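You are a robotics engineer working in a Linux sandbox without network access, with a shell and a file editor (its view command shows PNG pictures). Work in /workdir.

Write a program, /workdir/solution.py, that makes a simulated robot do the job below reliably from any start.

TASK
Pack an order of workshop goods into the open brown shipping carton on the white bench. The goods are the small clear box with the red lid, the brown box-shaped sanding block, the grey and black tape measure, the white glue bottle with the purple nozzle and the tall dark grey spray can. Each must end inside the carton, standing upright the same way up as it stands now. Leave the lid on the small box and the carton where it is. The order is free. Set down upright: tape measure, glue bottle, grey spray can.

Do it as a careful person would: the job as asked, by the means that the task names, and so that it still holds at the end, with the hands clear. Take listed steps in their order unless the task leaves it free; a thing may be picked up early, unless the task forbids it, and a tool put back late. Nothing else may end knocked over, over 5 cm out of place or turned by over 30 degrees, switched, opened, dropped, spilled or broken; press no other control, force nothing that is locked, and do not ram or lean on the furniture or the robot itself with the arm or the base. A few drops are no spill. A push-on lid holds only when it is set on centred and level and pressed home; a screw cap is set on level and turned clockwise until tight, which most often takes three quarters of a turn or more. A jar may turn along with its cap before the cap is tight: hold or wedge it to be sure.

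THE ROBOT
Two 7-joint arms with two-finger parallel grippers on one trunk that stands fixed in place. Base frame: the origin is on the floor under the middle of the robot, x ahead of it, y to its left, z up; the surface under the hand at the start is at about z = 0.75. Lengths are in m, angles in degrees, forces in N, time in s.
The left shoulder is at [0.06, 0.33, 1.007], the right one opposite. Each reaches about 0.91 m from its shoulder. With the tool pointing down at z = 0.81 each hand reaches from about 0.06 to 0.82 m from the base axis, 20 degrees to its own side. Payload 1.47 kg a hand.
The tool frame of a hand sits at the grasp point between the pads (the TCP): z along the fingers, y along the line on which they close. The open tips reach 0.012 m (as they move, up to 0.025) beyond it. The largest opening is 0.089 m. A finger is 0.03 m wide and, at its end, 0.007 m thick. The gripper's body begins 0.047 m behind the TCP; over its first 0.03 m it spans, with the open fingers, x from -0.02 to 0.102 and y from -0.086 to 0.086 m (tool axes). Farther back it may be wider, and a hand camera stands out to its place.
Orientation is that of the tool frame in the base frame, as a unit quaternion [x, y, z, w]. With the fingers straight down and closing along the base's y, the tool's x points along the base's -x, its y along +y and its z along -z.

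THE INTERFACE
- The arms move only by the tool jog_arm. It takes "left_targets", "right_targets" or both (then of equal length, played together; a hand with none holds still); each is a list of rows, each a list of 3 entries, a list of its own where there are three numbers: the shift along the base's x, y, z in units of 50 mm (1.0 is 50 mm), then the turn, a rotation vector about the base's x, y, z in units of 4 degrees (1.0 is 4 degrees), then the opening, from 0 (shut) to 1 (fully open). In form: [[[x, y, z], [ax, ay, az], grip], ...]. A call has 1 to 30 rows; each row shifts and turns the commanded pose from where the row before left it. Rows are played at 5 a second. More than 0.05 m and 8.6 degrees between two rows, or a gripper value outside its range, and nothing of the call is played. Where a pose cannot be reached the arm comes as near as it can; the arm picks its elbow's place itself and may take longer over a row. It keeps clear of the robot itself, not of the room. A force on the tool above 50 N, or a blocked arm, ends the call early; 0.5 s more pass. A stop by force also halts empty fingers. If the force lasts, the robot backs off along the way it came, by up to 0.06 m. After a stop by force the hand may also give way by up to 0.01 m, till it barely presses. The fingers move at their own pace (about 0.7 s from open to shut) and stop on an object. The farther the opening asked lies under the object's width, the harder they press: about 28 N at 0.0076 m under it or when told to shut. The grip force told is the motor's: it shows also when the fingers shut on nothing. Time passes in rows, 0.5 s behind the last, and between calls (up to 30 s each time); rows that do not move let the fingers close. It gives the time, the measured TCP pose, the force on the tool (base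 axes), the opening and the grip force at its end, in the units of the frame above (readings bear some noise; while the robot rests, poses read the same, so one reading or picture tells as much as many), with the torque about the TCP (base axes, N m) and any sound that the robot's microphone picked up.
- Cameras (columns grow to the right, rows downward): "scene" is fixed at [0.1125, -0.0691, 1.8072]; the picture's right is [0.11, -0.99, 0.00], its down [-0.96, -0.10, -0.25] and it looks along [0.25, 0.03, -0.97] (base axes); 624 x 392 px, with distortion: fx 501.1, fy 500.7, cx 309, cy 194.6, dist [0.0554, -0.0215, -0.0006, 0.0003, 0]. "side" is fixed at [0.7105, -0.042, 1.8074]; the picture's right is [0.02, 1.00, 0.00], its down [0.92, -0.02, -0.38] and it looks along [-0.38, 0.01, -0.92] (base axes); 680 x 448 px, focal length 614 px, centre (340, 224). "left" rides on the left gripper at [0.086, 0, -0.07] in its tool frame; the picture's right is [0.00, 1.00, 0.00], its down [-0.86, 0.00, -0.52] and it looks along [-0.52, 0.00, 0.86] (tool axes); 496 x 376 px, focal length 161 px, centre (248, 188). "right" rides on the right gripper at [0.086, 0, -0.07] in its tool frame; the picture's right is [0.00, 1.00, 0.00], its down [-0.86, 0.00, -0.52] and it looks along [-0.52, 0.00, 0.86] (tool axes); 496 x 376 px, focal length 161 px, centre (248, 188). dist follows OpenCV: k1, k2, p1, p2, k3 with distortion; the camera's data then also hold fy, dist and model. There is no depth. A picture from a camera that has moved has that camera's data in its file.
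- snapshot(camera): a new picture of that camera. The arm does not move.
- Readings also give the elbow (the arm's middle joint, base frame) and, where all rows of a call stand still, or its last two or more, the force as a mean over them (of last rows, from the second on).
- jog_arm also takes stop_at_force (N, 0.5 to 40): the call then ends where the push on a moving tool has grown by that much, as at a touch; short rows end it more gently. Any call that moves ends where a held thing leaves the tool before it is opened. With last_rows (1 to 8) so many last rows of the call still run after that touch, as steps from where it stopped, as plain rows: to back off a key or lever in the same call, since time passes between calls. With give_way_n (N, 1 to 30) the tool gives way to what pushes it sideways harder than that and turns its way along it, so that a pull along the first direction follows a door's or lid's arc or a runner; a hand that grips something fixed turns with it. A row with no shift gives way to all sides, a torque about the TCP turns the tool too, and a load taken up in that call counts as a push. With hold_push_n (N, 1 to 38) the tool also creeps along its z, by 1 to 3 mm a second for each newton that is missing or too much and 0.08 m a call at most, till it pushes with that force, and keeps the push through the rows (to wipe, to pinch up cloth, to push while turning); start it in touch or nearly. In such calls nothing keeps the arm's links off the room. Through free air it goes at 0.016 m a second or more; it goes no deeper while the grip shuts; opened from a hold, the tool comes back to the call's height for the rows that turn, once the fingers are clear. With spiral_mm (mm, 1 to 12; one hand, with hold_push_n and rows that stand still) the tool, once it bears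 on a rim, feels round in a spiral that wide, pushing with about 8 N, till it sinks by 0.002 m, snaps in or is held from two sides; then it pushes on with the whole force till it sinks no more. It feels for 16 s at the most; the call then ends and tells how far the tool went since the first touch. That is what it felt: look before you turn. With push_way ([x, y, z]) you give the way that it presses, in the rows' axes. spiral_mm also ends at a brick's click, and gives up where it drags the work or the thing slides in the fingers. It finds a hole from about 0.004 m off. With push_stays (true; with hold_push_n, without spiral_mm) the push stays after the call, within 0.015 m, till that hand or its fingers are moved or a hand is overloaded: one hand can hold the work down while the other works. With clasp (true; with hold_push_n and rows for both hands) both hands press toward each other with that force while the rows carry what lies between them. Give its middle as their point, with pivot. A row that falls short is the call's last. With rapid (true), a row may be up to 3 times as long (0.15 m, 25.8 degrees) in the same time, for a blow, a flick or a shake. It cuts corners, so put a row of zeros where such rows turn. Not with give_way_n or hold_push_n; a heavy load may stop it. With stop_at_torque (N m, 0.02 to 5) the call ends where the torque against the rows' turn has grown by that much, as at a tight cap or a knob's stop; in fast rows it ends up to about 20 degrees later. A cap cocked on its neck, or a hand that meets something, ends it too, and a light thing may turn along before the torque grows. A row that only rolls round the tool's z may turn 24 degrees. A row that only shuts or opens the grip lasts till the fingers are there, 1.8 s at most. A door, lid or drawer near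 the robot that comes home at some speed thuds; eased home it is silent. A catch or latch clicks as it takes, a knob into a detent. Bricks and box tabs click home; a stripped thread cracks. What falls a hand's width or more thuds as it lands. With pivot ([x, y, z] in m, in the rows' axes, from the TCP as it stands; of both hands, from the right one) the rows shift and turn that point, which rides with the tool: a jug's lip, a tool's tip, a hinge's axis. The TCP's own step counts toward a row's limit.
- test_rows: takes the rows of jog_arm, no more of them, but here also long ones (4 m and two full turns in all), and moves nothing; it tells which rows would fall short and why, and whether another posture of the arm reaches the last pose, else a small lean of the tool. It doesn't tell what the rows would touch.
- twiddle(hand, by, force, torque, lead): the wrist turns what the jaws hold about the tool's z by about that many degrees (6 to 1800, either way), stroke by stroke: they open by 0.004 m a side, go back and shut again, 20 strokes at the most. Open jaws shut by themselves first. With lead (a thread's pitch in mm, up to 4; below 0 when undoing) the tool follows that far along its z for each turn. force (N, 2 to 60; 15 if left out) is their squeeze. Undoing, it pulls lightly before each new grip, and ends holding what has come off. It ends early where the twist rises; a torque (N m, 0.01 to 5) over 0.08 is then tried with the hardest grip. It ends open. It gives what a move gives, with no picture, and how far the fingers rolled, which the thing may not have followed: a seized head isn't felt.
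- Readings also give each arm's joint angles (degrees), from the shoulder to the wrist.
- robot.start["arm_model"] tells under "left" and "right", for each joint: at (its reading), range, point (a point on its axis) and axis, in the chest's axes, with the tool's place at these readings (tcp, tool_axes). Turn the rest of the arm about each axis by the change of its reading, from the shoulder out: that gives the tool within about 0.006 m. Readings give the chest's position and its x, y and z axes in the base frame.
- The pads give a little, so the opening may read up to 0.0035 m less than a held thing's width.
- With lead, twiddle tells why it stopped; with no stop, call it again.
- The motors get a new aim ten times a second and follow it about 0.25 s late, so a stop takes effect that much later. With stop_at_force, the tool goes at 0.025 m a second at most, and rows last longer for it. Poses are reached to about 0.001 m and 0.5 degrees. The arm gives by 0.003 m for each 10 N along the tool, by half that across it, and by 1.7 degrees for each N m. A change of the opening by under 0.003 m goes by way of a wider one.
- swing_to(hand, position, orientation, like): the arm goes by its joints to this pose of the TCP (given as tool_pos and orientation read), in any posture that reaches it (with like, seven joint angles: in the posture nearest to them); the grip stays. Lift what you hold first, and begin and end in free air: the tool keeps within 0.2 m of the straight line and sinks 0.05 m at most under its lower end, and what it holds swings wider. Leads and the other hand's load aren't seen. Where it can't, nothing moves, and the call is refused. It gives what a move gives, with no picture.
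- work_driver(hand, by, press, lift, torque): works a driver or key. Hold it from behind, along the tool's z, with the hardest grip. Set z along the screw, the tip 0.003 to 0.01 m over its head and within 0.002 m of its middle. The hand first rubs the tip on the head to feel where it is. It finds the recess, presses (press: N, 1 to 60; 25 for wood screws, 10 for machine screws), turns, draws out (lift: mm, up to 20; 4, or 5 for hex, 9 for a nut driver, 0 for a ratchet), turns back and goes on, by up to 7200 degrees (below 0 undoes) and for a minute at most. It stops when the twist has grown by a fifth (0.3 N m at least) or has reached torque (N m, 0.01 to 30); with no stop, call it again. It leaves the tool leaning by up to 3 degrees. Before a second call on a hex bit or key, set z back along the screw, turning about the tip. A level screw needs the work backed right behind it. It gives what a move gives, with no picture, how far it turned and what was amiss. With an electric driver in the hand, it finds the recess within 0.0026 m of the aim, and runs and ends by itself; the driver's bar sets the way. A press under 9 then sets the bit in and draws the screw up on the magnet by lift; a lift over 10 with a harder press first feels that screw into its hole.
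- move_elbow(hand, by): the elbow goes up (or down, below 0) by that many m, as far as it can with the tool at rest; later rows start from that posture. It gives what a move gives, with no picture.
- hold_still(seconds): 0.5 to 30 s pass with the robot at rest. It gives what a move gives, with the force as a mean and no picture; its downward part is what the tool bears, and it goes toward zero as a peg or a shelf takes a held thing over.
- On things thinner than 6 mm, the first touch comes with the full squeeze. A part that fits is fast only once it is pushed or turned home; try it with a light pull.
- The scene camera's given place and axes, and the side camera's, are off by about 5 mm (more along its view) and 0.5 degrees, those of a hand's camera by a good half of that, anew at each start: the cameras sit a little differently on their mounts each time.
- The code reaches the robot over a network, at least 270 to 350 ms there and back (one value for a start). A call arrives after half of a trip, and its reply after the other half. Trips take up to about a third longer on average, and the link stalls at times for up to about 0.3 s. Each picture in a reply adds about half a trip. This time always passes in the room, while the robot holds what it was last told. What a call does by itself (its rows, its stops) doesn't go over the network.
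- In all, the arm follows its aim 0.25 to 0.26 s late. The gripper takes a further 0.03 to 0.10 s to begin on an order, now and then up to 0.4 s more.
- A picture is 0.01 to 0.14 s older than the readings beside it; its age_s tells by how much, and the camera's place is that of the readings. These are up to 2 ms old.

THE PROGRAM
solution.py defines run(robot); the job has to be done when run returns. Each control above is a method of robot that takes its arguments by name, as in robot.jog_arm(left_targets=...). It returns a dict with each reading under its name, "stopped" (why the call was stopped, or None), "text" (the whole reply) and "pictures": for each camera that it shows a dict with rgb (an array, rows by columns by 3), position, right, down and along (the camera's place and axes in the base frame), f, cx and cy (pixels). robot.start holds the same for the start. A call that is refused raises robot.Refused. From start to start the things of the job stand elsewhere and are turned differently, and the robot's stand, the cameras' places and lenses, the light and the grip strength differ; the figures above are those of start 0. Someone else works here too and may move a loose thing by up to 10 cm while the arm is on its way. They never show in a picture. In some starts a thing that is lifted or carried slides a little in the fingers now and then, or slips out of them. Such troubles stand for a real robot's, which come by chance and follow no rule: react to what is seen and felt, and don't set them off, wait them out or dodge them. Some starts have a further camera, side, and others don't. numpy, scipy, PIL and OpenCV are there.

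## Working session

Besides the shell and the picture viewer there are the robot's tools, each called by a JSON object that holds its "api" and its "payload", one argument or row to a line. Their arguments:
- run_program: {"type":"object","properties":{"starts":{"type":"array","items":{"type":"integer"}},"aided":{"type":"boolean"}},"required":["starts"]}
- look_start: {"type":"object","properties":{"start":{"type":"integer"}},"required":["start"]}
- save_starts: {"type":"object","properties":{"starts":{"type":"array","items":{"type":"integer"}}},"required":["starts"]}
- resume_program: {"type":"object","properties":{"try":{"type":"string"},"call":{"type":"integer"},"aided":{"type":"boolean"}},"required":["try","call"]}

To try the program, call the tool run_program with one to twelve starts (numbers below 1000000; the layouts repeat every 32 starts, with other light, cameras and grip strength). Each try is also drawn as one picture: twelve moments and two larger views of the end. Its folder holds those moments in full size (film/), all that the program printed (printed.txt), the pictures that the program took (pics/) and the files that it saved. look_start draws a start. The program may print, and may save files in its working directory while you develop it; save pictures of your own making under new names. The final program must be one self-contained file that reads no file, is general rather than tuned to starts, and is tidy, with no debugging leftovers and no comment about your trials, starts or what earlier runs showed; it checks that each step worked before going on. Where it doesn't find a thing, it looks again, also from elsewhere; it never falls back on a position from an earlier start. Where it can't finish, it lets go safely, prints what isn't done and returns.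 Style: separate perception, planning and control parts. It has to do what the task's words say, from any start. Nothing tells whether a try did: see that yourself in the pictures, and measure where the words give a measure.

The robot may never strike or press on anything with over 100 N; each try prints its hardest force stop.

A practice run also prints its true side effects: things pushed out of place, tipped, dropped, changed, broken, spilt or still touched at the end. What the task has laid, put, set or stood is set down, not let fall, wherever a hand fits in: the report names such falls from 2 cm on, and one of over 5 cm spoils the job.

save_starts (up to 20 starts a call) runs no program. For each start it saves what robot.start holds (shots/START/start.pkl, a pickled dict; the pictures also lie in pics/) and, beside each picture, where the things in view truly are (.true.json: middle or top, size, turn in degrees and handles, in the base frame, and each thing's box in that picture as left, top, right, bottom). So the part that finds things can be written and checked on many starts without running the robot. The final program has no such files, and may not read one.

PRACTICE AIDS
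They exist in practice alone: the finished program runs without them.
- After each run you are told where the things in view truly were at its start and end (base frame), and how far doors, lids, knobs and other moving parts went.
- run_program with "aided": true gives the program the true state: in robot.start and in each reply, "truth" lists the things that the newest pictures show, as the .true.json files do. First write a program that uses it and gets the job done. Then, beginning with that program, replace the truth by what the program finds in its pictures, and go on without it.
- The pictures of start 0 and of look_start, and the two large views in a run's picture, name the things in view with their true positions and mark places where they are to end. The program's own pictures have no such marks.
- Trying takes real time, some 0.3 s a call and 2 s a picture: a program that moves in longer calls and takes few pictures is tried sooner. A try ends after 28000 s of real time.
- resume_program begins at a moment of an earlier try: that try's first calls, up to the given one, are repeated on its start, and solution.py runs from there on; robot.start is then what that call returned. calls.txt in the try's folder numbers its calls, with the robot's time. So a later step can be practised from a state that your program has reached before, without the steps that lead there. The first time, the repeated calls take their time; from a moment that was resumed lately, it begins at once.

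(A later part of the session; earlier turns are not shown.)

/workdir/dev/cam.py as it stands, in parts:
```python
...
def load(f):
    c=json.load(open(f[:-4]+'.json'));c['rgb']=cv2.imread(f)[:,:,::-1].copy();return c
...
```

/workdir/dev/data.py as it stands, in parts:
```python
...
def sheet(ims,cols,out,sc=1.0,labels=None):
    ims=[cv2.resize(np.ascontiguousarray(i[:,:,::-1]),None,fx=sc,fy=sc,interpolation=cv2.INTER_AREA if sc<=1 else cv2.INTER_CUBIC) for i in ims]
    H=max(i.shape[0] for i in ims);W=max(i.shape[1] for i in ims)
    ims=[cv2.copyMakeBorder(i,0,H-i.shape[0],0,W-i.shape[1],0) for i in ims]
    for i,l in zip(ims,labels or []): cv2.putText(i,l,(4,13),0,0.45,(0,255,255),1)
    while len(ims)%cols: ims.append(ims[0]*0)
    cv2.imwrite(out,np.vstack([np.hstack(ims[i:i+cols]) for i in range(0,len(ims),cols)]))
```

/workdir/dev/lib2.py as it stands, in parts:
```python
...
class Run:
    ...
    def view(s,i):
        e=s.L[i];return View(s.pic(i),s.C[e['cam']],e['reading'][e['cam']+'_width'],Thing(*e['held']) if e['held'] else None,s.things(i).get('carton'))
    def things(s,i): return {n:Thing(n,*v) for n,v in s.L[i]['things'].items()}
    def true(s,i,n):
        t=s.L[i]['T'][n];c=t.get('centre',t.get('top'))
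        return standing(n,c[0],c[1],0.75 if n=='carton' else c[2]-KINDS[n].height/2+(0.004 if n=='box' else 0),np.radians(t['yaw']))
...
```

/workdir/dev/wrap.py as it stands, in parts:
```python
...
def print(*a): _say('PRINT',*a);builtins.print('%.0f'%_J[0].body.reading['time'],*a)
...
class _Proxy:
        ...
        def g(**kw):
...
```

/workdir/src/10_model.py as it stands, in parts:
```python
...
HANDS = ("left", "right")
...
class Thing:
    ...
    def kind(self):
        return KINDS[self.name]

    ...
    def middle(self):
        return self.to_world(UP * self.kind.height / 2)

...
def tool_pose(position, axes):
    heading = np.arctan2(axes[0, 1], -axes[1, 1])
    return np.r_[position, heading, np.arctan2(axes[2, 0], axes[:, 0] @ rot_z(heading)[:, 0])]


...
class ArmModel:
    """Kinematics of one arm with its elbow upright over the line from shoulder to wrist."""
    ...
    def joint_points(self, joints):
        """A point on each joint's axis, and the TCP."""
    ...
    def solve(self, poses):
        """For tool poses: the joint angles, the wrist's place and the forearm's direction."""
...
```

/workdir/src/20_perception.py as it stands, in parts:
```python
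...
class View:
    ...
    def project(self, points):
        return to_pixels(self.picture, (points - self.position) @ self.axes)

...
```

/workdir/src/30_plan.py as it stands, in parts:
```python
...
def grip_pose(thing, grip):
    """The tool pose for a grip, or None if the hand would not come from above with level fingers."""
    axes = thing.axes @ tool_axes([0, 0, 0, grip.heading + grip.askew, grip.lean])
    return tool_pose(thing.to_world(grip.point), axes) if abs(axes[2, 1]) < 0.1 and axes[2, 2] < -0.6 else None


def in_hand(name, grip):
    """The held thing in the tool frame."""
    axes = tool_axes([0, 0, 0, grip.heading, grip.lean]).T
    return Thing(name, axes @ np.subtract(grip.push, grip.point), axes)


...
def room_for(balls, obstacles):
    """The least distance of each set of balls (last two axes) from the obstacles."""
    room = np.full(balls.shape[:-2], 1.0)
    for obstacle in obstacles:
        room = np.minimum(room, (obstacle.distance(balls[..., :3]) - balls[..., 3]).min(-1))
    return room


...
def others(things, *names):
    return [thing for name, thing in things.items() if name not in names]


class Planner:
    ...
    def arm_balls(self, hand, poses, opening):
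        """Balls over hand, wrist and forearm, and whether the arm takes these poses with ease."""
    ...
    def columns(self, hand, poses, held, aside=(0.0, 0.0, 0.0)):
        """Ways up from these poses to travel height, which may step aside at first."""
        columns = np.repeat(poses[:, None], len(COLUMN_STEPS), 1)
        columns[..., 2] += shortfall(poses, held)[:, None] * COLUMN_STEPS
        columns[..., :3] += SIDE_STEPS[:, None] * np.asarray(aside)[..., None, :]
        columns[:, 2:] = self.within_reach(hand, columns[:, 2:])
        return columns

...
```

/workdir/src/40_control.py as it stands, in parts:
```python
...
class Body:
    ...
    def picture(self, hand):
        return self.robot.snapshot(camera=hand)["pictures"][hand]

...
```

```bash
cd /workdir; grep -v " pic \|refit\|track_\|travel<" runs/015_start25/log.txt | awk '$1>=95 && $1<=300' | cut -c1-190 | sed 's/stopped in row.*/STOP/; s/cpu.*//' | head -60
```

```text
105     jog l touch_down<lower [0.355 0.201 0.811] [60. -0.] w 0.0502 F [-0.3, -0.5, 0.6] STOP
110     jog l set_opening<transfer [0.355 0.201 0.811] [60. -0.] w 0.0646 F [-0.8, -0.7, -0.7] 
111     jog l back_up<transfer [0.357 0.2   1.064] [60.  0.] w 0.0646 F [0.9, -0.9, 0.2] 
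114   next_step right box(0.310,0.120,60)[e 2,1,0] room 25 lean 0 pose [0.266 0.044 0.81  1.047 0.   ] -> right box(0.527,-0.049,105)[e 219,-168,45] room 16 lean 0 pose [ 0.551 -0.139  0.816
130   nearby tape(0.261,-0.122,101)[e -3,4,-5] q0.52 c1.0 
130   nearby box(0.306,0.120,60)[e -2,1,0] q0.65 c1.0 
130     jog r reach_down<close_on [0.264 0.043 0.886] [61.  0.] w 0.0886 F [-0.1, 0.2, 1.5] 
139   nearby box(0.307,0.120,60)[e -1,1,0] q0.80 c0.7 
139     jog r reach_down<close_on [0.263 0.043 0.81 ] [61. -0.] w 0.0886 F [-0.4, 0.5, -0.4] 
144   has_moved False box(0.307,0.120,61)[e -1,1,1] q0.68 c0.5 
144     jog r set_opening<close_on [0.263 0.043 0.81 ] [61. -0.] w 0.0501 F [0.5, 0.6, -0.4] 
147     jog r transfer<take [0.263 0.043 1.065] [61. -0.] w 0.0501 F [0.7, -0.8, -0.9] 
154     jog r touch_down<lower [ 0.55  -0.139  0.838] [105.   0.] w 0.0501 F [0.0, -0.9, -1.4] 
165     jog r touch_down<lower [ 0.55  -0.141  0.816] [105.   0.] w 0.0501 F [0.3, 0.3, -0.9] STOP
169     jog r set_opening<transfer [ 0.551 -0.14   0.817] [105.  -0.] w 0.065 F [0.4, -0.4, -0.4] 
171     jog r back_up<transfer [ 0.552 -0.14   1.065] [105.  -0.] w 0.065 F [0.1, -0.5, -0.3] 
174   next_step SLIDE left block(0.357,-0.097,82)[e -1,3,-0] [ 0.362 -0.099  0.808  2.749 -0.3  ] [ 0.315 -0.042  0.808  2.749 -0.3  ] 
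194   nearby block(0.358,-0.099,82)[e 0,1,-0] q0.75 c1.0 
194     jog l touch_down<slide [ 0.362 -0.099  0.829] [158. -17.] w 0.0195 F [-0.5, -0.4, -0.6] 
204     jog l touch_down<slide [ 0.362 -0.098  0.809] [158. -17.] w 0.0195 F [1.3, -0.4, 0.4] STOP
208     jog l draw<slide [ 0.315 -0.043  0.808] [158. -17.] w 0.0195 F [0.6, -0.5, 5.6] 
212     jog l back_up<slide [ 0.315 -0.04   1.026] [157. -17.] w 0.0195 F [0.2, 0.3, 0.9] 
215   nearby block(0.311,-0.044,82)[e -0,1,-0] q0.73 c1.0 
215   next_step right block(0.311,-0.044,82)[e -0,1,-0] room 23 lean 0 pose [ 0.311 -0.044  0.777 -1.711  0.   ] -> right block(0.600,-0.189,-60)[e 289,-144,38] room 12 lean 0 pose [ 0.6   -
229   nearby tape(0.267,-0.124,105)[e 3,2,-1] q0.55 c1.0 
229   nearby block(0.313,-0.043,82)[e 2,2,-0] q0.70 c1.0 
229     jog r reach_down<close_on [ 0.314 -0.04   0.947] [-98.  -0.] w 0.0888 F [0.6, 0.7, 1.1]  row 12 (row 12: the arm would meet the robot's body; short by 0.004 m and 0.0 de
235     jog r back_up<close_on [ 0.313 -0.043  1.031] [-99.  -0.] w 0.0888 F [0.5, -0.2, 0.3] 
237 PRINT Looking again: the hand was stopped on its way to the sanding block.
237   next_step right block(0.313,-0.043,82)[e 2,2,-0] room 21 lean 0 pose [ 0.313 -0.043  0.777  1.424  0.   ] -> right block(0.600,-0.189,120)[e 289,-144,38] room 12 lean 0 pose [ 0.6   -0
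246   nearby block(0.310,-0.044,82)[e -1,1,-0] q0.76 c1.0 
246     jog r reach_down<close_on [ 0.309 -0.044  0.951] [82. -0.] w 0.0888 F [1.2, 0.4, 0.2]  row 11 (row 11: the arm would meet the robot's body; short by 0.003 m and 0.0 de
251     jog r back_up<close_on [ 0.311 -0.045  1.034] [82. -0.] w 0.0888 F [0.1, 0.8, 0.8] 
253 PRINT Looking again: the hand was stopped on its way to the sanding block.
253   next_step right block(0.310,-0.044,82)[e -1,1,-0] room 24 lean 0 pose [ 0.31  -0.044  0.777  1.426  0.   ] -> right block(0.600,-0.189,120)[e 289,-144,38] room 12 lean 0 pose [ 0.6   -
257   nearby block(0.310,-0.044,82)[e -1,1,-0] q0.74 c1.0 
257     jog r reach_down<close_on [ 0.31  -0.044  0.951] [81.  0.] w 0.0888 F [-0.9, -0.6, 0.3]  row 11 (row 11: the arm would meet the robot's body; short by 0.004 m and 0.0 de
262     jog r back_up<close_on [ 0.31  -0.045  1.031] [82.  0.] w 0.0888 F [0.7, 0.0, -0.7] 
264 PRINT Looking again: the hand was stopped on its way to the sanding block.
264   next_step right block(0.310,-0.044,82)[e -1,1,-0] room 23 lean 0 pose [ 0.31  -0.044  0.777 -1.716  0.   ] -> right block(0.600,-0.189,-60)[e 289,-144,38] room 12 lean 0 pose [ 0.6   -
273   nearby tape(0.266,-0.124,105)[e 2,2,-1] q0.56 c1.0 
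273   nearby block(0.313,-0.043,82)[e 2,2,-0] q0.69 c1.0 
273     jog r reach_down<close_on [ 0.314 -0.043  0.948] [-98.  -0.] w 0.0888 F [0.0, 0.0, -0.8]  row 12 (row 12: the arm would meet the robot's body; short by 0.008 m and 0.0 de
278     jog r back_up<close_on [ 0.313 -0.042  1.031] [-98.  -0.] w 0.0888 F [-0.3, -0.8, -0.1] 
280 PRINT Looking again: the hand was stopped on its way to the sanding block.
280   next_step right block(0.313,-0.043,82)[e 2,2,-0] room 12 lean 45 pose [ 0.313 -0.043  0.779 -1.711  0.785] -> right block(0.370,0.180,-160)[e 59,225,-62] room 25 lean 45 pose [0.37  0.
285   nearby block(0.312,-0.042,82)[e 1,3,-0] q0.77 c1.0 
285     jog r reach_down<close_on [ 0.313 -0.043  0.855] [-98.  45.] w 0.0888 F [0.0, -0.8, -0.5] 
294   nearby block(0.312,-0.043,82)[e 1,2,0] q0.84 c1.0 
294     jog r reach_down<close_on [ 0.311 -0.042  0.779] [-98.  45.] w 0.0888 F [-0.7, 0.2, -0.4] 
299   has_moved False block(0.312,-0.043,82)[e 1,2,0] q0.55 c1.0 
299     jog r set_opening<close_on [ 0.312 -0.043  0.779] [-98.  45.] w 0.0621 F [-0.1, 0.3, 0.2] 
```

```bash
cd /workdir && grep -v "refit\|track_\|travel<" runs/015_start20/log.txt | awk '($1>=30 && $1<=36) || ($1>=195 && $1<=322)' | cut -c1-170 | sed 's/stopped in row.*/STOP/; s/cpu.*//' | head -60
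```

```text
36   pic 4 right look_over<look_into_carton<survey
204     jog r touch_down<lower [ 0.638 -0.218  0.785] [-50.   0.] w 0.0618 F [0.2, 0.0, 0.5] STOP
208     jog r set_opening<transfer [ 0.638 -0.218  0.785] [-50.   0.] w 0.0774 F [-0.2, 0.4, -0.5] 
210     jog r back_up<transfer [ 0.639 -0.217  1.03 ] [-50.  -0.] w 0.0774 F [0.4, 0.5, -0.2] 
213   pic 18 right transfer<take<pack
213   next_step right tape(0.478,0.115,176)[e 0,1,-4] room 15 lean -15 pose [ 0.478  0.115  0.786 -1.643 -0.262] -> right tape(0.625,-0.294,-51)[e 147,-408,-51] room 9 le
218   pic 19 right hover<close_on<transfer
218   nearby tape(0.477,0.116,179)[e -1,2,-1] q0.41 c1.0 
218 PRINT Looking again: the tape measure is not where it was seen.
224   pic 20 right look_over<search_after<take
227   pic 21 right look_over<search_after<take
230   pic 22 right look_over<look_into_carton<search_after
233   pic 23 right look_over<look_into_carton<search_after
233   find_carton carton(0.721,-0.253,10)[e 1,1,1] 
233   nearby box(0.778,-0.298,174)[e -1,-2,0] q0.67 c3.3 
233   nearby block(0.638,-0.218,-50)[e 1,-1,0] q0.63 c2.0 
233   find tape not found 
233   nearby glue(0.465,0.179,-179)[e -0,-0,9] q0.47 c3.2 
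233   nearby can(0.456,0.304,0)[e -2,3,0] q0.56 c2.4 
247   pic 24 left look_over<survey<search_after
250   pic 25 left look_over<survey<search_after
257   pic 26 right look_over<survey<search_after
260   pic 27 right look_over<survey<search_after
264   pic 28 right look_over<look_into_carton<survey
266   pic 29 right look_over<look_into_carton<survey
266   find_carton carton(0.721,-0.254,9)[e 1,0,0] 
266   find tape(0.487,0.136,114)[e 9,22,-66] q0.39 c6.0 
266   next_step right tape(0.487,0.136,114)[e 9,22,-66] room 10 lean -30 pose [ 0.487  0.136  0.795 -1.157 -0.524] -> right tape(0.633,-0.340,-111)[e 155,-454,69] room 8 
277   pic 30 right hover<close_on<transfer
277   nearby tape(0.478,0.115,177)[e -0,1,-3] q0.49 c1.0 
277 PRINT Looking again: the tape measure is at another place now.
277   next_step right tape(0.478,0.115,177)[e -0,1,-3] room 15 lean -15 pose [ 0.478  0.115  0.786 -1.626 -0.262] -> right tape(0.709,-0.184,159)[e 231,-298,-21] room 10 
282   pic 31 right hover<close_on<transfer
282   nearby tape(0.477,0.116,-177)[e -1,2,3] q0.44 c1.0 
282 PRINT Looking again: the tape measure is not where it was seen.
288   pic 32 right look_over<search_after<take
291   pic 33 right look_over<search_after<take
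295   pic 34 right look_over<look_into_carton<search_after
297   pic 35 right look_over<look_into_carton<search_after
297   find_carton carton(0.721,-0.253,-171)[e 1,1,0] 
297   nearby box(0.777,-0.298,174)[e -2,-2,-0] q0.66 c3.2 
297   nearby block(0.638,-0.218,-48)[e 1,-1,2] q0.64 c2.0 
297   find tape(0.487,0.136,111)[e 9,22,-69] q0.41 c4.0 
297   nearby glue(0.464,0.179,172)[e -1,0,-0] q0.47 c3.2 
297   nearby can(0.456,0.305,0)[e -2,4,0] q0.60 c2.4 
297   next_step right tape(0.487,0.136,111)[e 9,22,-69] room 11 lean -30 pose [ 0.487  0.136  0.795 -1.202 -0.524] -> right tape(0.633,-0.339,-111)[e 155,-453,69] room 8 
312   pic 36 right hover<close_on<transfer
312   nearby tape(0.478,0.116,177)[e -0,2,-3] q0.49 c1.0 
312 PRINT Looking again: the tape measure is at another place now.
312   next_step right tape(0.478,0.116,177)[e -0,2,-3] room 15 lean -15 pose [ 0.478  0.116  0.786 -1.619 -0.262] -> right tape(0.709,-0.184,159)[e 231,-298,-21] room 10 
316   pic 37 right hover<close_on<transfer
316   nearby tape(0.478,0.116,178)[e -0,2,-2] q0.47 c1.0 
316     jog r reach_down<close_on [0.478 0.115 0.861] [-92. -15.] w 0.0888 F [0.2, -0.5, -0.3] 
```

```bash
cd /workdir && grep "find\|next_step" runs/015_start25/log.txt | head -9 | cut -c1-220; grep -h "short by" runs/015*/log.txt runs/014_start{0,5,9,17,28}/log.txt | cut -c1-200 | head; cat > tmp/t8.py <<'EOF'
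exec(open('/workdir/dev/lib2.py').read())
np.set_printoptions(precision=2,suppress=True,linewidth=200)
R=Run('015_start25',90);A={h:ArmModel(R.start,h) for h in HANDS}
for i,e in enumerate(R.L):
    r=e['reading'];h=e['cam']
    if 120<r['time']<300:
        p=tool_pose(np.array(r[h+'_tool_pos']),Rotation.from_quat(r[h+'_orientation']).as_matrix())
        print(i,round(r['time']),h,p,np.round(r[h+'_joint angles']),np.degrees(A[h].solve(p)[0]).round(),np.array(r[h+'_elbow']))
print(np.degrees(A['right'].limits).T,A['right'].shoulder)
R=Run('015_start20',90);ims=[]
for i in (19,30,20,21):
    v=R.view(i);t=R.true(i,'tape');c=v.project(t.middle[None])[0][0].astype(int);crop=lambda im:cv2.resize(im[max(c[1]-40,0):c[1]+40,max(c[0]-40,0):c[0]+40],(300,300))
    ims+=[crop(v.picture['rgb']),crop(np.dstack([v.shares['black'],v.shares['green'],v.shares['white']+v.shares['shade']]).__mul__(255).astype(np.uint8))]
sheet(ims,4,'tmp/g.png')
EOF
python3 tmp/t8.py
```

```text
27   find_carton carton(0.570,-0.102,87)[e -0,-1,-3] cpu 4.1
36   find_carton carton(0.570,-0.100,90)[e -0,1,0] cpu 2.3
36   find box(0.295,-0.287,93)[e -5,3,3] q0.69 c4.7 cpu 1.4
36   find block(0.357,-0.097,82)[e -1,3,-0] q0.75 c2.4 cpu 1.3
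36   find tape(0.260,-0.124,112)[e -4,2,6] q0.52 c5.1 cpu 3.2
36   find glue(0.439,0.335,129)[e -2,1,5] q0.47 c3.5 cpu 8.1
36   find can(0.316,0.343,0)[e -5,4,0] q0.66 c3.5 cpu 5.3
36   next_step left box(0.295,-0.287,93)[e -5,3,3] room 23 lean 0 pose [ 0.29  -0.199  0.81   1.618  0.   ] -> left box(0.310,0.120,60)[e 10,410,-30] room 25 lean 0 pose [0.357 0.201 0.81  1.047 0.   ] cpu 0.1
114   next_step right box(0.310,0.120,60)[e 2,1,0] room 25 lean 0 pose [0.266 0.044 0.81  1.047 0.   ] -> right box(0.527,-0.049,105)[e 219,-168,45] room 16 lean 0 pose [ 0.551 -0.139  0.816  1.836  0.   ] cpu 7.0
229     jog r reach_down<close_on [ 0.314 -0.04   0.947] [-98.  -0.] w 0.0888 F [0.6, 0.7, 1.1]  row 12 (row 12: the arm would meet the robot's body; short by 0.004 m and 0.0 de
246     jog r reach_down<close_on [ 0.309 -0.044  0.951] [82. -0.] w 0.0888 F [1.2, 0.4, 0.2]  row 11 (row 11: the arm would meet the robot's body; short by 0.003 m and 0.0 de
257     jog r reach_down<close_on [ 0.31  -0.044  0.951] [81.  0.] w 0.0888 F [-0.9, -0.6, 0.3]  row 11 (row 11: the arm would meet the robot's body; short by 0.004 m and 0.0 de
273     jog r reach_down<close_on [ 0.314 -0.043  0.948] [-98.  -0.] w 0.0888 F [0.0, 0.0, -0.8]  row 12 (row 12: the arm would meet the robot's body; short by 0.008 m and 0.0 de
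11 130 right [ 0.27  0.05  1.06  1.05 -0.  ] [-36. -51.  64. 108.  44.  98. -36.] [ 61. -10.  -0. 111.   0.  79.   1.] [-0.08 -0.17  1.21]
12 139 right [0.26 0.04 0.89 1.06 0.  ] [-32. -52.  82. 129.  55.  72. -40.] [ 61.  -2.  -0. 134.  -0.  48.   1.] [-0.1  -0.17  1.2 ]
13 144 right [ 0.26  0.04  0.81  1.06 -0.  ] [-38. -50.  96. 133.  61.  61. -42.] [ 61.   7.   0. 138.   0.  35.   1.] [-0.09 -0.15  1.19]
14 154 right [ 0.55 -0.14  1.06  1.84  0.  ] [-101.  -22.  109.   89.   21.   84.  -98.] [ 21.  10.   0.  89.   0.  81. -84.] [ 0.13 -0.22  1.27]
15 174 right [ 0.55 -0.14  1.06  1.84 -0.  ] [-102.  -23.  108.   88.   21.   85.  -99.] [ 21.  10.   0.  89.  -0.  81. -84.] [ 0.13 -0.21  1.27]
16 194 left [ 0.36 -0.1   1.03  2.74 -0.3 ] [  15.   -3.   43.  113.  -10.   55. -140.] [  59.   -2.   -0.  113.  -12.   55. -138.] [0.08 0.29 1.3 ]
17 215 left [ 0.31 -0.04  1.03  2.74 -0.3 ] [  22.  -19.   34.  128.    2.   54. -148.] [  60.  -16.   -0.  128.  -12.   55. -137.] [-0.    0.32  1.3 ]
18 229 right [ 0.31 -0.05  1.03 -1.71  0.  ] [ -80. -102.   35.  116.   74.  144.   80.] [ 49. -19.  -0. 126.  -0.  73. 147.] [ 0.04 -0.03  0.99]
19 246 right [ 0.31 -0.04  1.03  1.43  0.  ] [-77. -99.  38. 116.  72. 140. -99.] [ 48. -19.  -0. 125.   0.  73. -33.] [ 0.03 -0.03  1.  ]
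20 257 right [ 0.31 -0.04  1.03  1.43  0.  ] [ -78. -100.   37.  116.   73.  142.  -99.] [ 49. -19.  -0. 126.   0.  73. -33.] [ 0.03 -0.03  0.99]
21 273 right [ 0.31 -0.04  1.03 -1.72 -0.  ] [ -82. -103.   34.  115.   75.  146.   79.] [ 49. -19.  -0. 125.   0.  74. 147.] [ 0.05 -0.03  0.99]
22 285 right [ 0.31 -0.04  1.03 -1.71  0.79] [ -84. -103.   42.   84.   46.  142.   72.] [ 60.  16.   0.  90. -17. 116. 156.] [ 0.07 -0.03  0.98]
23 294 right [ 0.31 -0.04  0.85 -1.71  0.79] [-60. -89.  86. 102.  45. 111. 106.] [ 59.  26.   0. 106. -16.  91. 163.] [-0.04 -0.05  1.02]
24 299 right [ 0.31 -0.04  0.78 -1.71  0.79] [-60. -93.  93. 103.  52. 106. 110.] [ 59.  34.   0. 107. -16.  82. 166.] [-0.04 -0.05  0.99]
[[-175. -116. -175.   -3. -175.  -95. -175.]
 [ 175.  118.  175.  181.  175.  178.  175.]] [ 0.06 -0.33  1.01]
```

View /workdir/tmp/g.png

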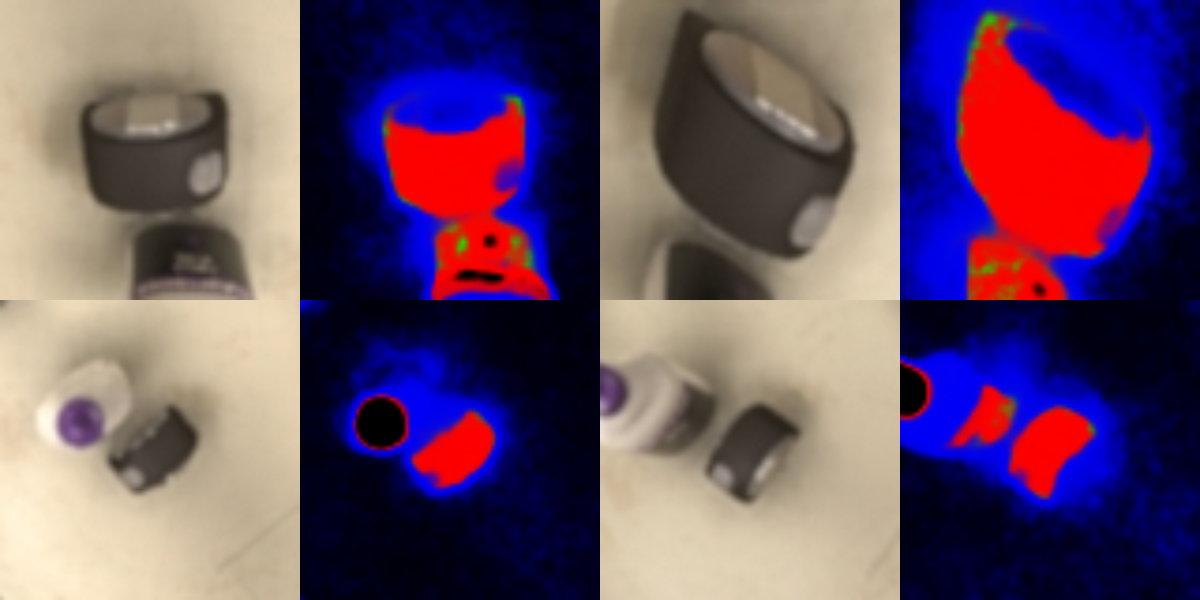

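```bash
cd /workdir && cat > tmp/t9.py <<'EOF'
exec(open('/workdir/dev/lib2.py').read())
for d in sorted(glob.glob('runs/01[45]*')):
    D=pickle.load(open(d+'/log2.pkl','rb'));A={h:ArmModel(D['start'],h) for h in HANDS};o=[]
    for e in D['log'][:45]:
        r=e['reading'];h=e['cam'];p=tool_pose(np.array(r[h+'_tool_pos']),Rotation.from_quat(r[h+'_orientation']).as_matrix())
        j,w,f=A[h].solve(p);el=A[h].joint_points(j)[3];el2=A[h].joint_points(np.radians(r[h+'_joint angles']))[3]
        o.append('%d/%d'%(100*np.linalg.norm(el-el2),abs(r[h+'_joint angles'][2])))
    print(d[9:],*o[::2])
EOF
python3 tmp/t9.py; cat > tmp/t3.py <<'EOF'
exec(open('/workdir/dev/lib2.py').read())
R=Run('015_start25',10);P=Planner({h:ArmModel(R.start,h) for h in HANDS});W=R.things(6);t=W['box']
for g in t.kind.grips:
    pose=grip_pose(t,g);held=in_hand('box',g);c=P.columns('right',pose[None],held);b,e=P.arm_balls('right',c[0],g.opening)
    print(pose,e,(b[:,:-4,0]-b[:,:-4,3]).min(-1).min(),np.degrees(P.arms['right'].solve(c[0])[0])[[0,-1]].round(),room_for(b,others(W,'box')).min())
EOF
python3 tmp/t3.py
```

```text
start0 15/20 15/20 10/49 26/33 16/30 15/62 20/57 27/42 29/79 16/86 13/65 7/51 6/58 8/52 21/74 9/120 8/102 5/110 13/112 8/100 15/65
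start11 15/19 14/19 6/50 27/32 16/30 21/60 21/61 30/17 16/81 37/37 32/50 12/29 2/29 4/37 1/28 2/18 5/11 2/19 1/14 1/16 22/38 20/72 6/123
start17 15/20 15/20 3/59 24/137 26/101 5/123 18/79 9/118 18/106 20/72 13/158 5/129 1/135 5/135 5/126 8/131 7/115 6/120 5/138 7/106 4/131 8/131 4/120
start28 15/20 15/20 7/63 18/36 14/66 4/42 13/67 2/32 6/49 7/46 8/98 8/123 8/104 13/128 7/75 6/111 9/111
start5 15/20 15/20 8/47 11/26 6/43 4/46 3/27 4/16 0/19 1/12 0/24 3/32 6/66 15/65 6/71 16/76 6/69 9/129
start9 15/20 15/20 7/61 27/32 15/30 13/61 10/104 29/18 16/82 27/43 14/88 22/42 23/78 23/62 22/43 22/78 23/62 22/42 22/78 23/62 22/42 21/78 22/61
start11 15/20 15/20 6/51 26/135 29/98 8/119 19/118 7/125 17/106 20/74 4/137 7/132 5/122 4/130 6/132 4/123 16/62
start20 15/20 15/20 5/51 26/42 28/78 6/123 5/151 3/150 6/154 11/109 8/117 5/48 17/23 22/26 8/107 13/100 11/97 7/106 13/99 22/97 10/100 7/115 13/117
start21 15/20 15/19 5/64 13/29 8/50 12/97 1/61 17/78 10/80 9/102 18/108 17/85 11/109 5/114 7/102 13/111 15/82 15/73
start24 15/19 14/19 5/63 6/17 3/24 5/46 3/27 2/19 4/34 4/32 3/25 1/10 0/5 2/30 4/27 0/0 0/1
start25 15/19 15/20 8/59 18/77 26/91 23/45 24/81 8/109 0/43 45/35 45/37 35/41 33/92 12/93 7/143 8/116 19/147 29/87 5/136 4/147 4/128 10/119 6/64
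start26 15/20 15/19 7/47 17/35 14/65 6/47 6/92 5/45 13/46 8/61 5/41 15/73 3/40 7/77 18/82 2/32 4/41
start3 15/20 15/20 7/57 28/66 32/95 11/93 7/26 6/48 6/56 12/52 3/36 1/49 2/44 6/62 0/7 1/14 1/24 2/23 0/2 1/12
start4 15/20 14/20 0/76 8/19 4/31 5/47 2/42 4/30 2/28 5/27 1/15 10/47 10/62 6/60 0/9 2/25 0/5 0/8 1/18 0/17
[ 0.29  -0.199  0.81   1.618  0.   ] [False  True  True  True  True  True  True] 0.1621149578384648 [[ 30. -23.  -0. 169.   0.  34. -63.]
 [ 30. -42.  -0. 136.   0.  86. -63.]] 0.029468672553707043
[ 0.29  -0.199  0.81  -1.524  0.   ] [False  True  True  True  True  True  True] 0.1621149578384648 [[ 30. -23.  -0. 169.   0.  34. 117.]
 [ 30. -42.  -0. 136.   0.  86. 117.]] 0.029468672553707043
[ 0.299 -0.375  0.81   1.618  0.   ] [False False  True  True  True  True  True] 0.17571927557019043 [[ -11.  -29.   -0.  173.    0.   36. -103.]
 [ -11.  -47.   -0.  139.    0.   88. -103.]] 0.09809151119778678
[ 0.299 -0.375  0.81  -1.524  0.   ] [False False  True  True  True  True  True] 0.17571927557019043 [[-11. -29.  -0. 173.   0.  36.  77.]
 [-11. -47.  -0. 139.   0.  88.  77.]] 0.09809151119778678
```

```bash
cd /workdir && grep -v " pic \|refit\|track_" runs/015_start25/log.txt | awk '$1>=470 && $1<=560' | cut -c1-230 | sed 's/stopped in row.*/STOP/; s/cpu.*//' | grep -v "nearby \(box\|block\|tape\|can\)" | head -30; sed -n '/def unfold/,/def view/p' src/50_job.py
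```

```text
470   has_moved False glue(0.440,0.336,141)[e -1,2,17] q0.60 c0.8 
470     jog r set_opening<close_on [0.441 0.336 0.905] [111.  30.] w 0.0291 F [0.8, -0.2, 0.0] 
473     jog r transfer<take [0.402 0.285 1.118] [111.  30.] w 0.0001 F [-0.3, -0.9, 3.3] STOP
476     jog r back_up<check_hold [0.385 0.265 1.156] [111.  30.] w 0.0001 F [0.6, 0.3, -0.8] 
478 PRINT Looking again: the glue bottle slipped out of the fingers.
478     jog r travel<look_over [0.387 0.282 1.14 ] [62. 20.] w 0.0888 F [0.1, 0.7, 1.3] 
480     jog r travel<look_over [0.408 0.141 1.14 ] [54. 20.] w 0.0888 F [0.4, 0.3, -0.8] 
483     jog r travel<look_over [ 0.491 -0.057  1.139] [33. 20.] w 0.0888 F [0.2, -0.4, 0.0] 
486     jog r travel<look_over [ 0.546 -0.19   1.141] [16. 20.] w 0.0888 F [-0.4, 0.6, 0.0] 
489   find_carton carton(0.570,-0.100,90)[e -0,1,0] 
489   find glue(0.427,0.320,122)[e -3,2,2] q0.49 c3.0 
489   next_step right glue(0.427,0.320,122)[e -3,2,2] room 24 lean 15 pose [0.427 0.32  0.905 1.613 0.262] -> right glue(0.625,-0.019,60)[e 195,-337,-60] room 23 lean 15 pose [ 0.625 -0.019  0.911  6.808  0.262] 
489     jog r travel<hover [0.369 0.23  1.159] [92. 15.] w 0.0638 F [-0.5, 0.1, -0.5] 
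502   nearby glue(0.428,0.319,112)[e -2,1,-8] q0.49 c0.8 
502     jog r reach_down<close_on [0.423 0.311 0.983] [82. 15.] w 0.0638 F [-0.1, 1.1, 0.6] 
514   nearby glue(0.429,0.320,119)[e -1,2,-1] q0.57 c0.8 
514     jog r reach_down<close_on [0.43  0.32  0.904] [90. 15.] w 0.0638 F [0.3, -0.3, 0.0] 
520   has_moved False glue(0.429,0.320,120)[e -1,2,0] q0.70 c0.8 
520     jog r set_opening<close_on [0.43  0.32  0.904] [90. 15.] w 0.0292 F [-0.6, -0.5, 0.1] 
522     jog r transfer<take [0.372 0.231 1.16 ] [90. 15.] w 0.0292 F [-0.2, 0.4, -2.2] 
525     jog r travel<set_down [ 0.626 -0.02   1.16 ] [30. 15.] w 0.0292 F [-0.3, 0.1, -2.0] 
529     jog r touch_down<lower [ 0.624 -0.018  0.933] [30. 15.] w 0.0287 F [0.2, 0.0, -2.7] 
540     jog r touch_down<lower [ 0.625 -0.018  0.922] [30. 15.] w 0.0287 F [0.0, 0.9, -1.2] STOP
543     jog r set_opening<transfer [ 0.625 -0.019  0.922] [30. 15.] w 0.0452 F [-0.2, 0.4, -0.3] 
545     jog r back_up<transfer [ 0.626 -0.018  1.16 ] [30. 15.] w 0.0452 F [-0.9, -0.3, 0.4] 
548   next_step right can(0.316,0.343,0)[e -5,4,0] room 25 lean 15 pose [0.316 0.343 0.932 1.571 0.262] -> right can(0.643,-0.100,-90)[e 322,-439,0] room 21 lean 15 pose [ 0.643 -0.1    0.938  6.284  0.262] 
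548     jog r travel<hover [0.28  0.256 1.188] [90. 15.] w 0.0854 F [0.0, -1.0, 0.0] 
552     jog r reach_down<close_on [0.321 0.341 1.006] [90. 15.] w 0.0854 F [0.5, -0.6, -0.4] 
    def unfold(self):
        """Raises both hands and parks them with the arms in the posture that the planner assumes."""
        for hand in HANDS:
            pose = self.body.pose(hand)
            pose[2] = max(pose[2], PARK[hand][2])
            self.body.follow(hand, [pose])
            self.straighten(hand)

    def straighten(self, hand):
        for raised in (0.0, 0.06, 0.12):
            pose = PARK[hand] + [0, 0, raised, 0, 0]
            if self.body.swing(hand, pose, self.planner.arms[hand].solve(pose)[0]):
                return

    def rise(self, hand, held=None):
        pose = self.body.pose(hand)
        if shortfall(pose, held) > 0.01:
            self.body.follow(hand, self.planner.columns(hand, pose[None], held)[0, 1:], CAREFUL)

    def travel(self, hand, goal, held=None):
        """Goes to a pose at travel height, after the other hand has made room; tells whether it got there."""
        if self.working not in (None, hand):
            self.park()
        self.working = hand
        self.rise(hand, held)
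        poses = self.planner.route(hand, self.body.pose(hand), goal, held)[0]
        stopped = self.body.follow(hand, poses, FAST if held is None else CAREFUL)
        if held is None and not stopped and not self.body.is_at(hand, goal, 0.02):
            self.straighten(hand)
            self.body.follow(hand, self.planner.route(hand, self.body.pose(hand), goal)[0])
        return self.body.is_at(hand, goal, 0.02)

    def park(self):
        if self.working:
            self.travel(self.working, PARK[self.working])
            self.working = None

    def view(self, hand, picture, held=None):
```

```bash
cd /workdir; ls; cat build.sh; wc -l src/*; cat src/50_job.py
```

```text
__pycache__
build.sh
dev
mont.py
pics
runs
shots
solution.py
src
start0
tab.py
tmp
#!/bin/bash
cd /workdir; cat src/10_model.py src/20_perception.py src/30_plan.py src/40_control.py src/50_job.py > solution.py
[ "$1" = dev ] && cat dev/wrap.py >> solution.py
python3 -m py_compile solution.py && echo built $1
  312 src/10_model.py
  533 src/20_perception.py
  377 src/30_plan.py
   85 src/40_control.py
  336 src/50_job.py
 1643 total


# ======================================================================================
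# The job
# ======================================================================================

SIDE = {"left": 1, "right": -1}
PARK = {hand: np.array([0.3, 0.6 * side, BENCH_Z + 0.4, 0.0, 0.0]) for hand, side in SIDE.items()}
# Places (x, y on the hand's own side) above which each hand looks, in the first and in further surveys.
SURVEYS = ([(0.42, 0.3), (0.6, 0.05)], [(0.36, 0.08), (0.62, 0.3), (0.45, 0.5)], [(0.34, 0.3), (0.48, 0.15), (0.7, 0.1)])
MAX_STEPS = 12  # for each of the goods


class Setback(Exception):
    """A step did not work out. lost names a thing that may have gone anywhere; mishap is a pose to avoid."""

    def __init__(self, message, lost=None, mishap=None):
        super().__init__(message)
        self.lost, self.mishap = lost, mishap


class Job:
    def __init__(self, robot):
        self.body, self.scene = Body(robot), Scene()
        self.planner = Planner({hand: ArmModel(robot.start, hand) for hand in HANDS})
        self.cameras = {}
        self.working = None  # the hand that is not parked
        self.steps = {name: 0 for name in GOODS}

    # ---- moving about and looking ----

    def unfold(self):
        """Raises both hands and parks them with the arms in the posture that the planner assumes."""
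        for hand in HANDS:
            pose = self.body.pose(hand)
            pose[2] = max(pose[2], PARK[hand][2])
            self.body.follow(hand, [pose])
            self.straighten(hand)

    def straighten(self, hand):
        for raised in (0.0, 0.06, 0.12):
            pose = PARK[hand] + [0, 0, raised, 0, 0]
            if self.body.swing(hand, pose, self.planner.arms[hand].solve(pose)[0]):
                return

    def rise(self, hand, held=None):
        pose = self.body.pose(hand)
        if shortfall(pose, held) > 0.01:
            self.body.follow(hand, self.planner.columns(hand, pose[None], held)[0, 1:], CAREFUL)

    def travel(self, hand, goal, held=None):
        """Goes to a pose at travel height, after the other hand has made room; tells whether it got there."""
        if self.working not in (None, hand):
            self.park()
        self.working = hand
        self.rise(hand, held)
        poses = self.planner.route(hand, self.body.pose(hand), goal, held)[0]
        stopped = self.body.follow(hand, poses, FAST if held is None else CAREFUL)
        if held is None and not stopped and not self.body.is_at(hand, goal, 0.02):
            self.straighten(hand)
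            self.body.follow(hand, self.planner.route(hand, self.body.pose(hand), goal)[0])
        return self.body.is_at(hand, goal, 0.02)

    def park(self):
        if self.working:
            self.travel(self.working, PARK[self.working])
            self.working = None

    def view(self, hand, picture, held=None):
        view = View(picture, self.cameras[hand], self.body.width(hand), held, self.scene.things.get("carton"))
        self.scene.remember(view)
        return view

    def look(self, hand, held=None):
        return self.view(hand, self.body.picture(hand), held)

    def look_over(self, hand, places):
        """Views from above these places; the first ones that a hand takes also calibrate its camera."""
        self.body.opening[hand] = MAX_OPENING
        pictures = []
        for place in places:
            self.travel(hand, self.planner.lookout(hand, place))
            pictures.append(self.body.picture(hand))
        if hand not in self.cameras:
            self.cameras[hand] = HandCamera(pictures)
        return [self.view(hand, picture) for picture in pictures]

    def look_into_carton(self):
        carton = self.scene.carton
        places = carton.to_world([[0.075, 0.03, 0], [-0.075, -0.03, 0]])[:, :2]
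        views = self.look_over(self.planner.packer(carton), places)
        self.scene.find_carton(views)
        return views

    def survey(self):
        """Looks over the bench, from ever other places, until the carton and all goods are known."""
        views = []
        for places in SURVEYS:
            if all(name in self.scene.things for name in KINDS):
                return
            for hand in HANDS:
                views += self.look_over(hand, [(x, SIDE[hand] * y) for x, y in places])
            if "carton" not in self.scene.things:
                self.scene.find_carton(views)
            if "carton" in self.scene.things:
                inside = self.look_into_carton()
                for name in GOODS:
                    if name not in self.scene.things:
                        self.scene.find(name, views[-2 * len(places):] + inside)

    def search_after(self, hand, name):
        """Finds a thing that has got away, and checks on the others that it may have struck."""
        last = self.scene.things.pop(name).middle[:2]
        places = np.clip([last + [0.04, 0.1], last + [0.04, -0.1]], (0.36, -0.5), (0.7, 0.5))
        self.scene.review(self.look_over(hand, places) + self.look_into_carton())
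        self.survey()

    # ---- picking up ----

    def hover(self, hand, thing, column):
        """Goes to the top of a column and makes sure that the thing is still about where it was; returns the view."""
        if not self.travel(hand, column[-1]):
            raise Setback(f"the hand did not get above the {thing.kind.label}", mishap=column[0])
        view = self.look(hand)
        self.scene.watch(thing.name, view)
        self.locate(thing, view, 0.03)
        return view

    def locate(self, thing, view, tolerance):
        sighting = self.scene.nearby(thing.name, [view], RESTS[thing.name])
        if not sighting.convincing:
            self.scene.rule_out(thing)
            raise Setback(f"the {thing.kind.label} is not where it was seen", lost=thing.name)
        self.scene.things[thing.name] = sighting.thing
        if shift_between(sighting.thing, thing) > tolerance:
            raise Setback(f"the {thing.kind.label} is at another place now")

    def aim(self, pick):
        """The pick, corrected to the thing's newest place."""
        things, name = self.scene.things, pick.thing.name
        corrected = self.planner.pick(pick.hand, things[name], pick.grip, others(things, name))
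        if corrected is None or corrected.room < min(pick.room - 0.004, ENOUGH):
            raise Setback(f"this grip on the {pick.thing.kind.label} lacks room")
        return corrected

    def reach_down(self, pick, poses):
        if self.body.feel(pick.hand, poses) or not self.body.is_at(pick.hand, poses[-1]):
            raise Setback(f"the hand was stopped on its way to the {pick.thing.kind.label}", mishap=pick.empty[0])

    def close_on(self, pick):
        """Goes down to the thing, looking on the way and once more at the end, and grips it."""
        body, scene, hand, name, label = self.body, self.scene, pick.hand, pick.thing.name, pick.thing.kind.label
        body.opening[hand] = pick.grip.opening
        high = self.hover(hand, pick.thing, pick.empty)
        pick = self.aim(pick)
        try:
            self.reach_down(pick, pick.empty[:1:-1])
            low = self.look(hand)
            self.locate(pick.thing, low, 0.015)
            if shift_between(scene.things[name], pick.thing) < 0.006:
                scene.things[name] = scene.refit(name, [high, low]).thing
            pick = self.aim(pick)
            self.reach_down(pick, pick.empty[2::-1])
            if scene.has_moved(name, self.look(hand)):
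                raise Setback(f"the {label} is no longer between the fingers", mishap=pick.empty[0])
            body.set_opening(hand, 0)
            if abs(body.width(hand) - pick.grip.width) > 0.006:
                body.set_opening(hand, pick.grip.opening)
                raise Setback(f"the fingers did not close squarely on the {label}", mishap=pick.empty[0])
        except Setback:
            self.back_up(hand, pick.empty)
            raise
        return pick

    def back_up(self, hand, column):
        """Goes up the rest of a column from where the hand is."""
        pose = self.body.pose(hand)
        above = column[column[:, 2] > pose[2] + 0.03]
        if len(above):
            self.body.follow(hand, np.vstack([pose + [0, 0, 0.02, 0, 0], above]), CAREFUL)

    def check_hold(self, hand, held, column=None):
        """Notices if the thing has slipped out, and then takes the empty hand up."""
        if not self.body.holds(hand):
            self.scene.things[held.name] = carried(held, self.body.pose(hand))
            if column is not None:
                self.back_up(hand, column)
            raise Setback(f"the {held.kind.label} slipped out of the fingers", lost=held.name)

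    # ---- setting down ----

    def touch_down(self, hand, column):
        """Goes down a column until hand or load touches; tells whether that is at about the column's foot."""
        body, loaded = self.body, self.body.holds(hand)
        stopped = body.feel(hand, np.vstack([column[:1:-1], column[0] + [0, 0, 0.022, 0, 0]]))
        if not stopped and body.holds(hand) == loaded:
            stopped = body.feel(hand, [column[0] - [0, 0, 0.012, 0, 0]], CREEP)
        error = body.pose(hand) - column[0]
        return stopped and error[2] < 0.027 and np.hypot(*error[:2]) < 0.015

    def lower(self, put, held):
        """Lowers the held thing; tells whether it stands on its place."""
        stands = self.touch_down(put.hand, put.loaded)
        self.check_hold(put.hand, held, put.loaded)
        return stands

    def check_place(self, put, held, waiting):
        """Looks at the place from above, and chooses another if things have moved there."""
        scene, name = self.scene, put.thing.name
        view = self.look(put.hand, held)
        scene.track_carton(view)
        scene.watch(name, view)
        balls = self.planner.swept(put.hand, put.loaded[None], held, release_opening(put.grip))[0]
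        if room_for(balls, others(scene.things, name))[0] > LEAST:
            return put
        return self.other_place(put, waiting)

    def other_place(self, put, waiting):
        scene, name = self.scene, put.thing.name
        if lies_in(scene.carton, put.thing.origin):
            return self.planner.carton_place(scene.things, name, [put.grip], waiting)[0]
        return self.planner.bench_place(scene.things, put, scene.open_places())

    def set_down(self, pick, put, waiting):
        """Stands the held thing on its place or, failing that, back where it was; returns the way taken."""
        hand, held = pick.hand, in_hand(pick.thing.name, pick.grip)
        for _ in range(4):
            if put is None:
                break
            arrived = self.travel(hand, put.loaded[-1], held)
            self.check_hold(hand, held)
            if arrived:
                checked = self.check_place(put, held, waiting)
                if checked is not put:
                    put = checked
                    continue
                if self.lower(put, held):
                    return put
                self.back_up(hand, put.loaded)
                self.check_hold(hand, held)
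            self.planner.mishaps.append(put.loaded[0])
            put = self.other_place(put, waiting)
        self.travel(hand, pick.loaded[-1], held)
        self.check_hold(hand, held)
        self.lower(pick, held)
        self.planner.mishaps.append(pick.loaded[0])
        return pick

    def transfer(self, pick, put, waiting):
        body, scene, hand, name = self.body, self.scene, pick.hand, pick.thing.name
        pick, held = self.close_on(pick), in_hand(name, pick.grip)
        scene.ruled_out[name].clear()
        body.follow(hand, pick.loaded[1:], CAREFUL)
        self.check_hold(hand, held, pick.loaded)
        put = self.set_down(pick, put, waiting)
        body.set_opening(hand, release_opening(pick.grip))
        self.back_up(hand, put.empty)
        scene.things[name] = put.thing
        sighting = scene.refit(name, [self.look(hand)])
        if not sighting.plausible or shift_between(sighting.thing, put.thing) > 0.025:
            raise Setback(f"the {put.thing.kind.label} is not seen standing where it was put", lost=name)
        scene.note(sighting.thing)

    def slide(self, slide):
        """Sets the fingertips on a thing and draws it along with them."""
        body, scene, hand, thing = self.body, self.scene, slide.hand, slide.thing
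        body.opening[hand] = SLIDING_OPENING
        self.hover(hand, thing, slide.first)
        if shift_between(scene.things[thing.name], thing) > 0.01:
            return
        if not self.touch_down(hand, slide.first):
            self.back_up(hand, slide.first)
            raise Setback(f"the fingertips missed the {thing.kind.label}", mishap=slide.first[0])
        body.draw(hand, body.pose(hand) + slide.last[0] - slide.first[0])
        self.back_up(hand, slide.last)
        self.locate(thing, self.look(hand), np.inf)
        if shift_between(scene.things[thing.name], thing) < 0.01:
            raise Setback(f"the {thing.kind.label} did not follow the fingertips", mishap=slide.first[0])

    # ---- the whole ----

    def waiting(self):
        return [name for name in GOODS
                if name in self.scene.things and not self.scene.packed(name) and self.steps[name] < MAX_STEPS]

    def take(self, step, waiting):
        """Takes a planned step, and after a setback finds out how things stand."""
        first = step if isinstance(step, Slide) else step[0]
        self.steps[first.thing.name] += 1
        try:
            if isinstance(step, Slide):
                self.slide(step)
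            else:
                self.transfer(*step, [name for name in waiting if name != first.thing.name])
        except Setback as setback:
            print(f"Looking again: {setback}.")
            if setback.mishap is not None:
                self.planner.mishaps.append(setback.mishap)
            if setback.lost:
                self.search_after(first.hand, setback.lost)

    def pack(self):
        """Takes step after step until even a fresh look at everything leaves none to take."""
        fresh_look = False
        while True:
            waiting = self.waiting()
            step = self.planner.next_step(self.scene.things, waiting, self.scene.open_places())
            if step:
                self.take(step, waiting)
            elif fresh_look:
                return
            else:
                self.inspect(waiting)
            fresh_look = not step

    def inspect(self, waiting):
        """Checks all that is in the carton, and finds anew what is not."""
        for places in self.scene.ruled_out.values():
            places.clear()
        self.scene.review(self.look_into_carton())
        for name in waiting:
            self.scene.things.pop(name, None)
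        self.survey()

    def run(self):
        self.unfold()
        self.survey()
        if "carton" in self.scene.things:
            self.pack()
        self.park()
        undone = [KINDS[name].label for name in GOODS if not self.scene.packed(name)]
        print(f"Not standing in the carton: {', '.join(undone)}." if undone else "All goods stand in the carton.")


def run(robot):
    Job(robot).run()
```

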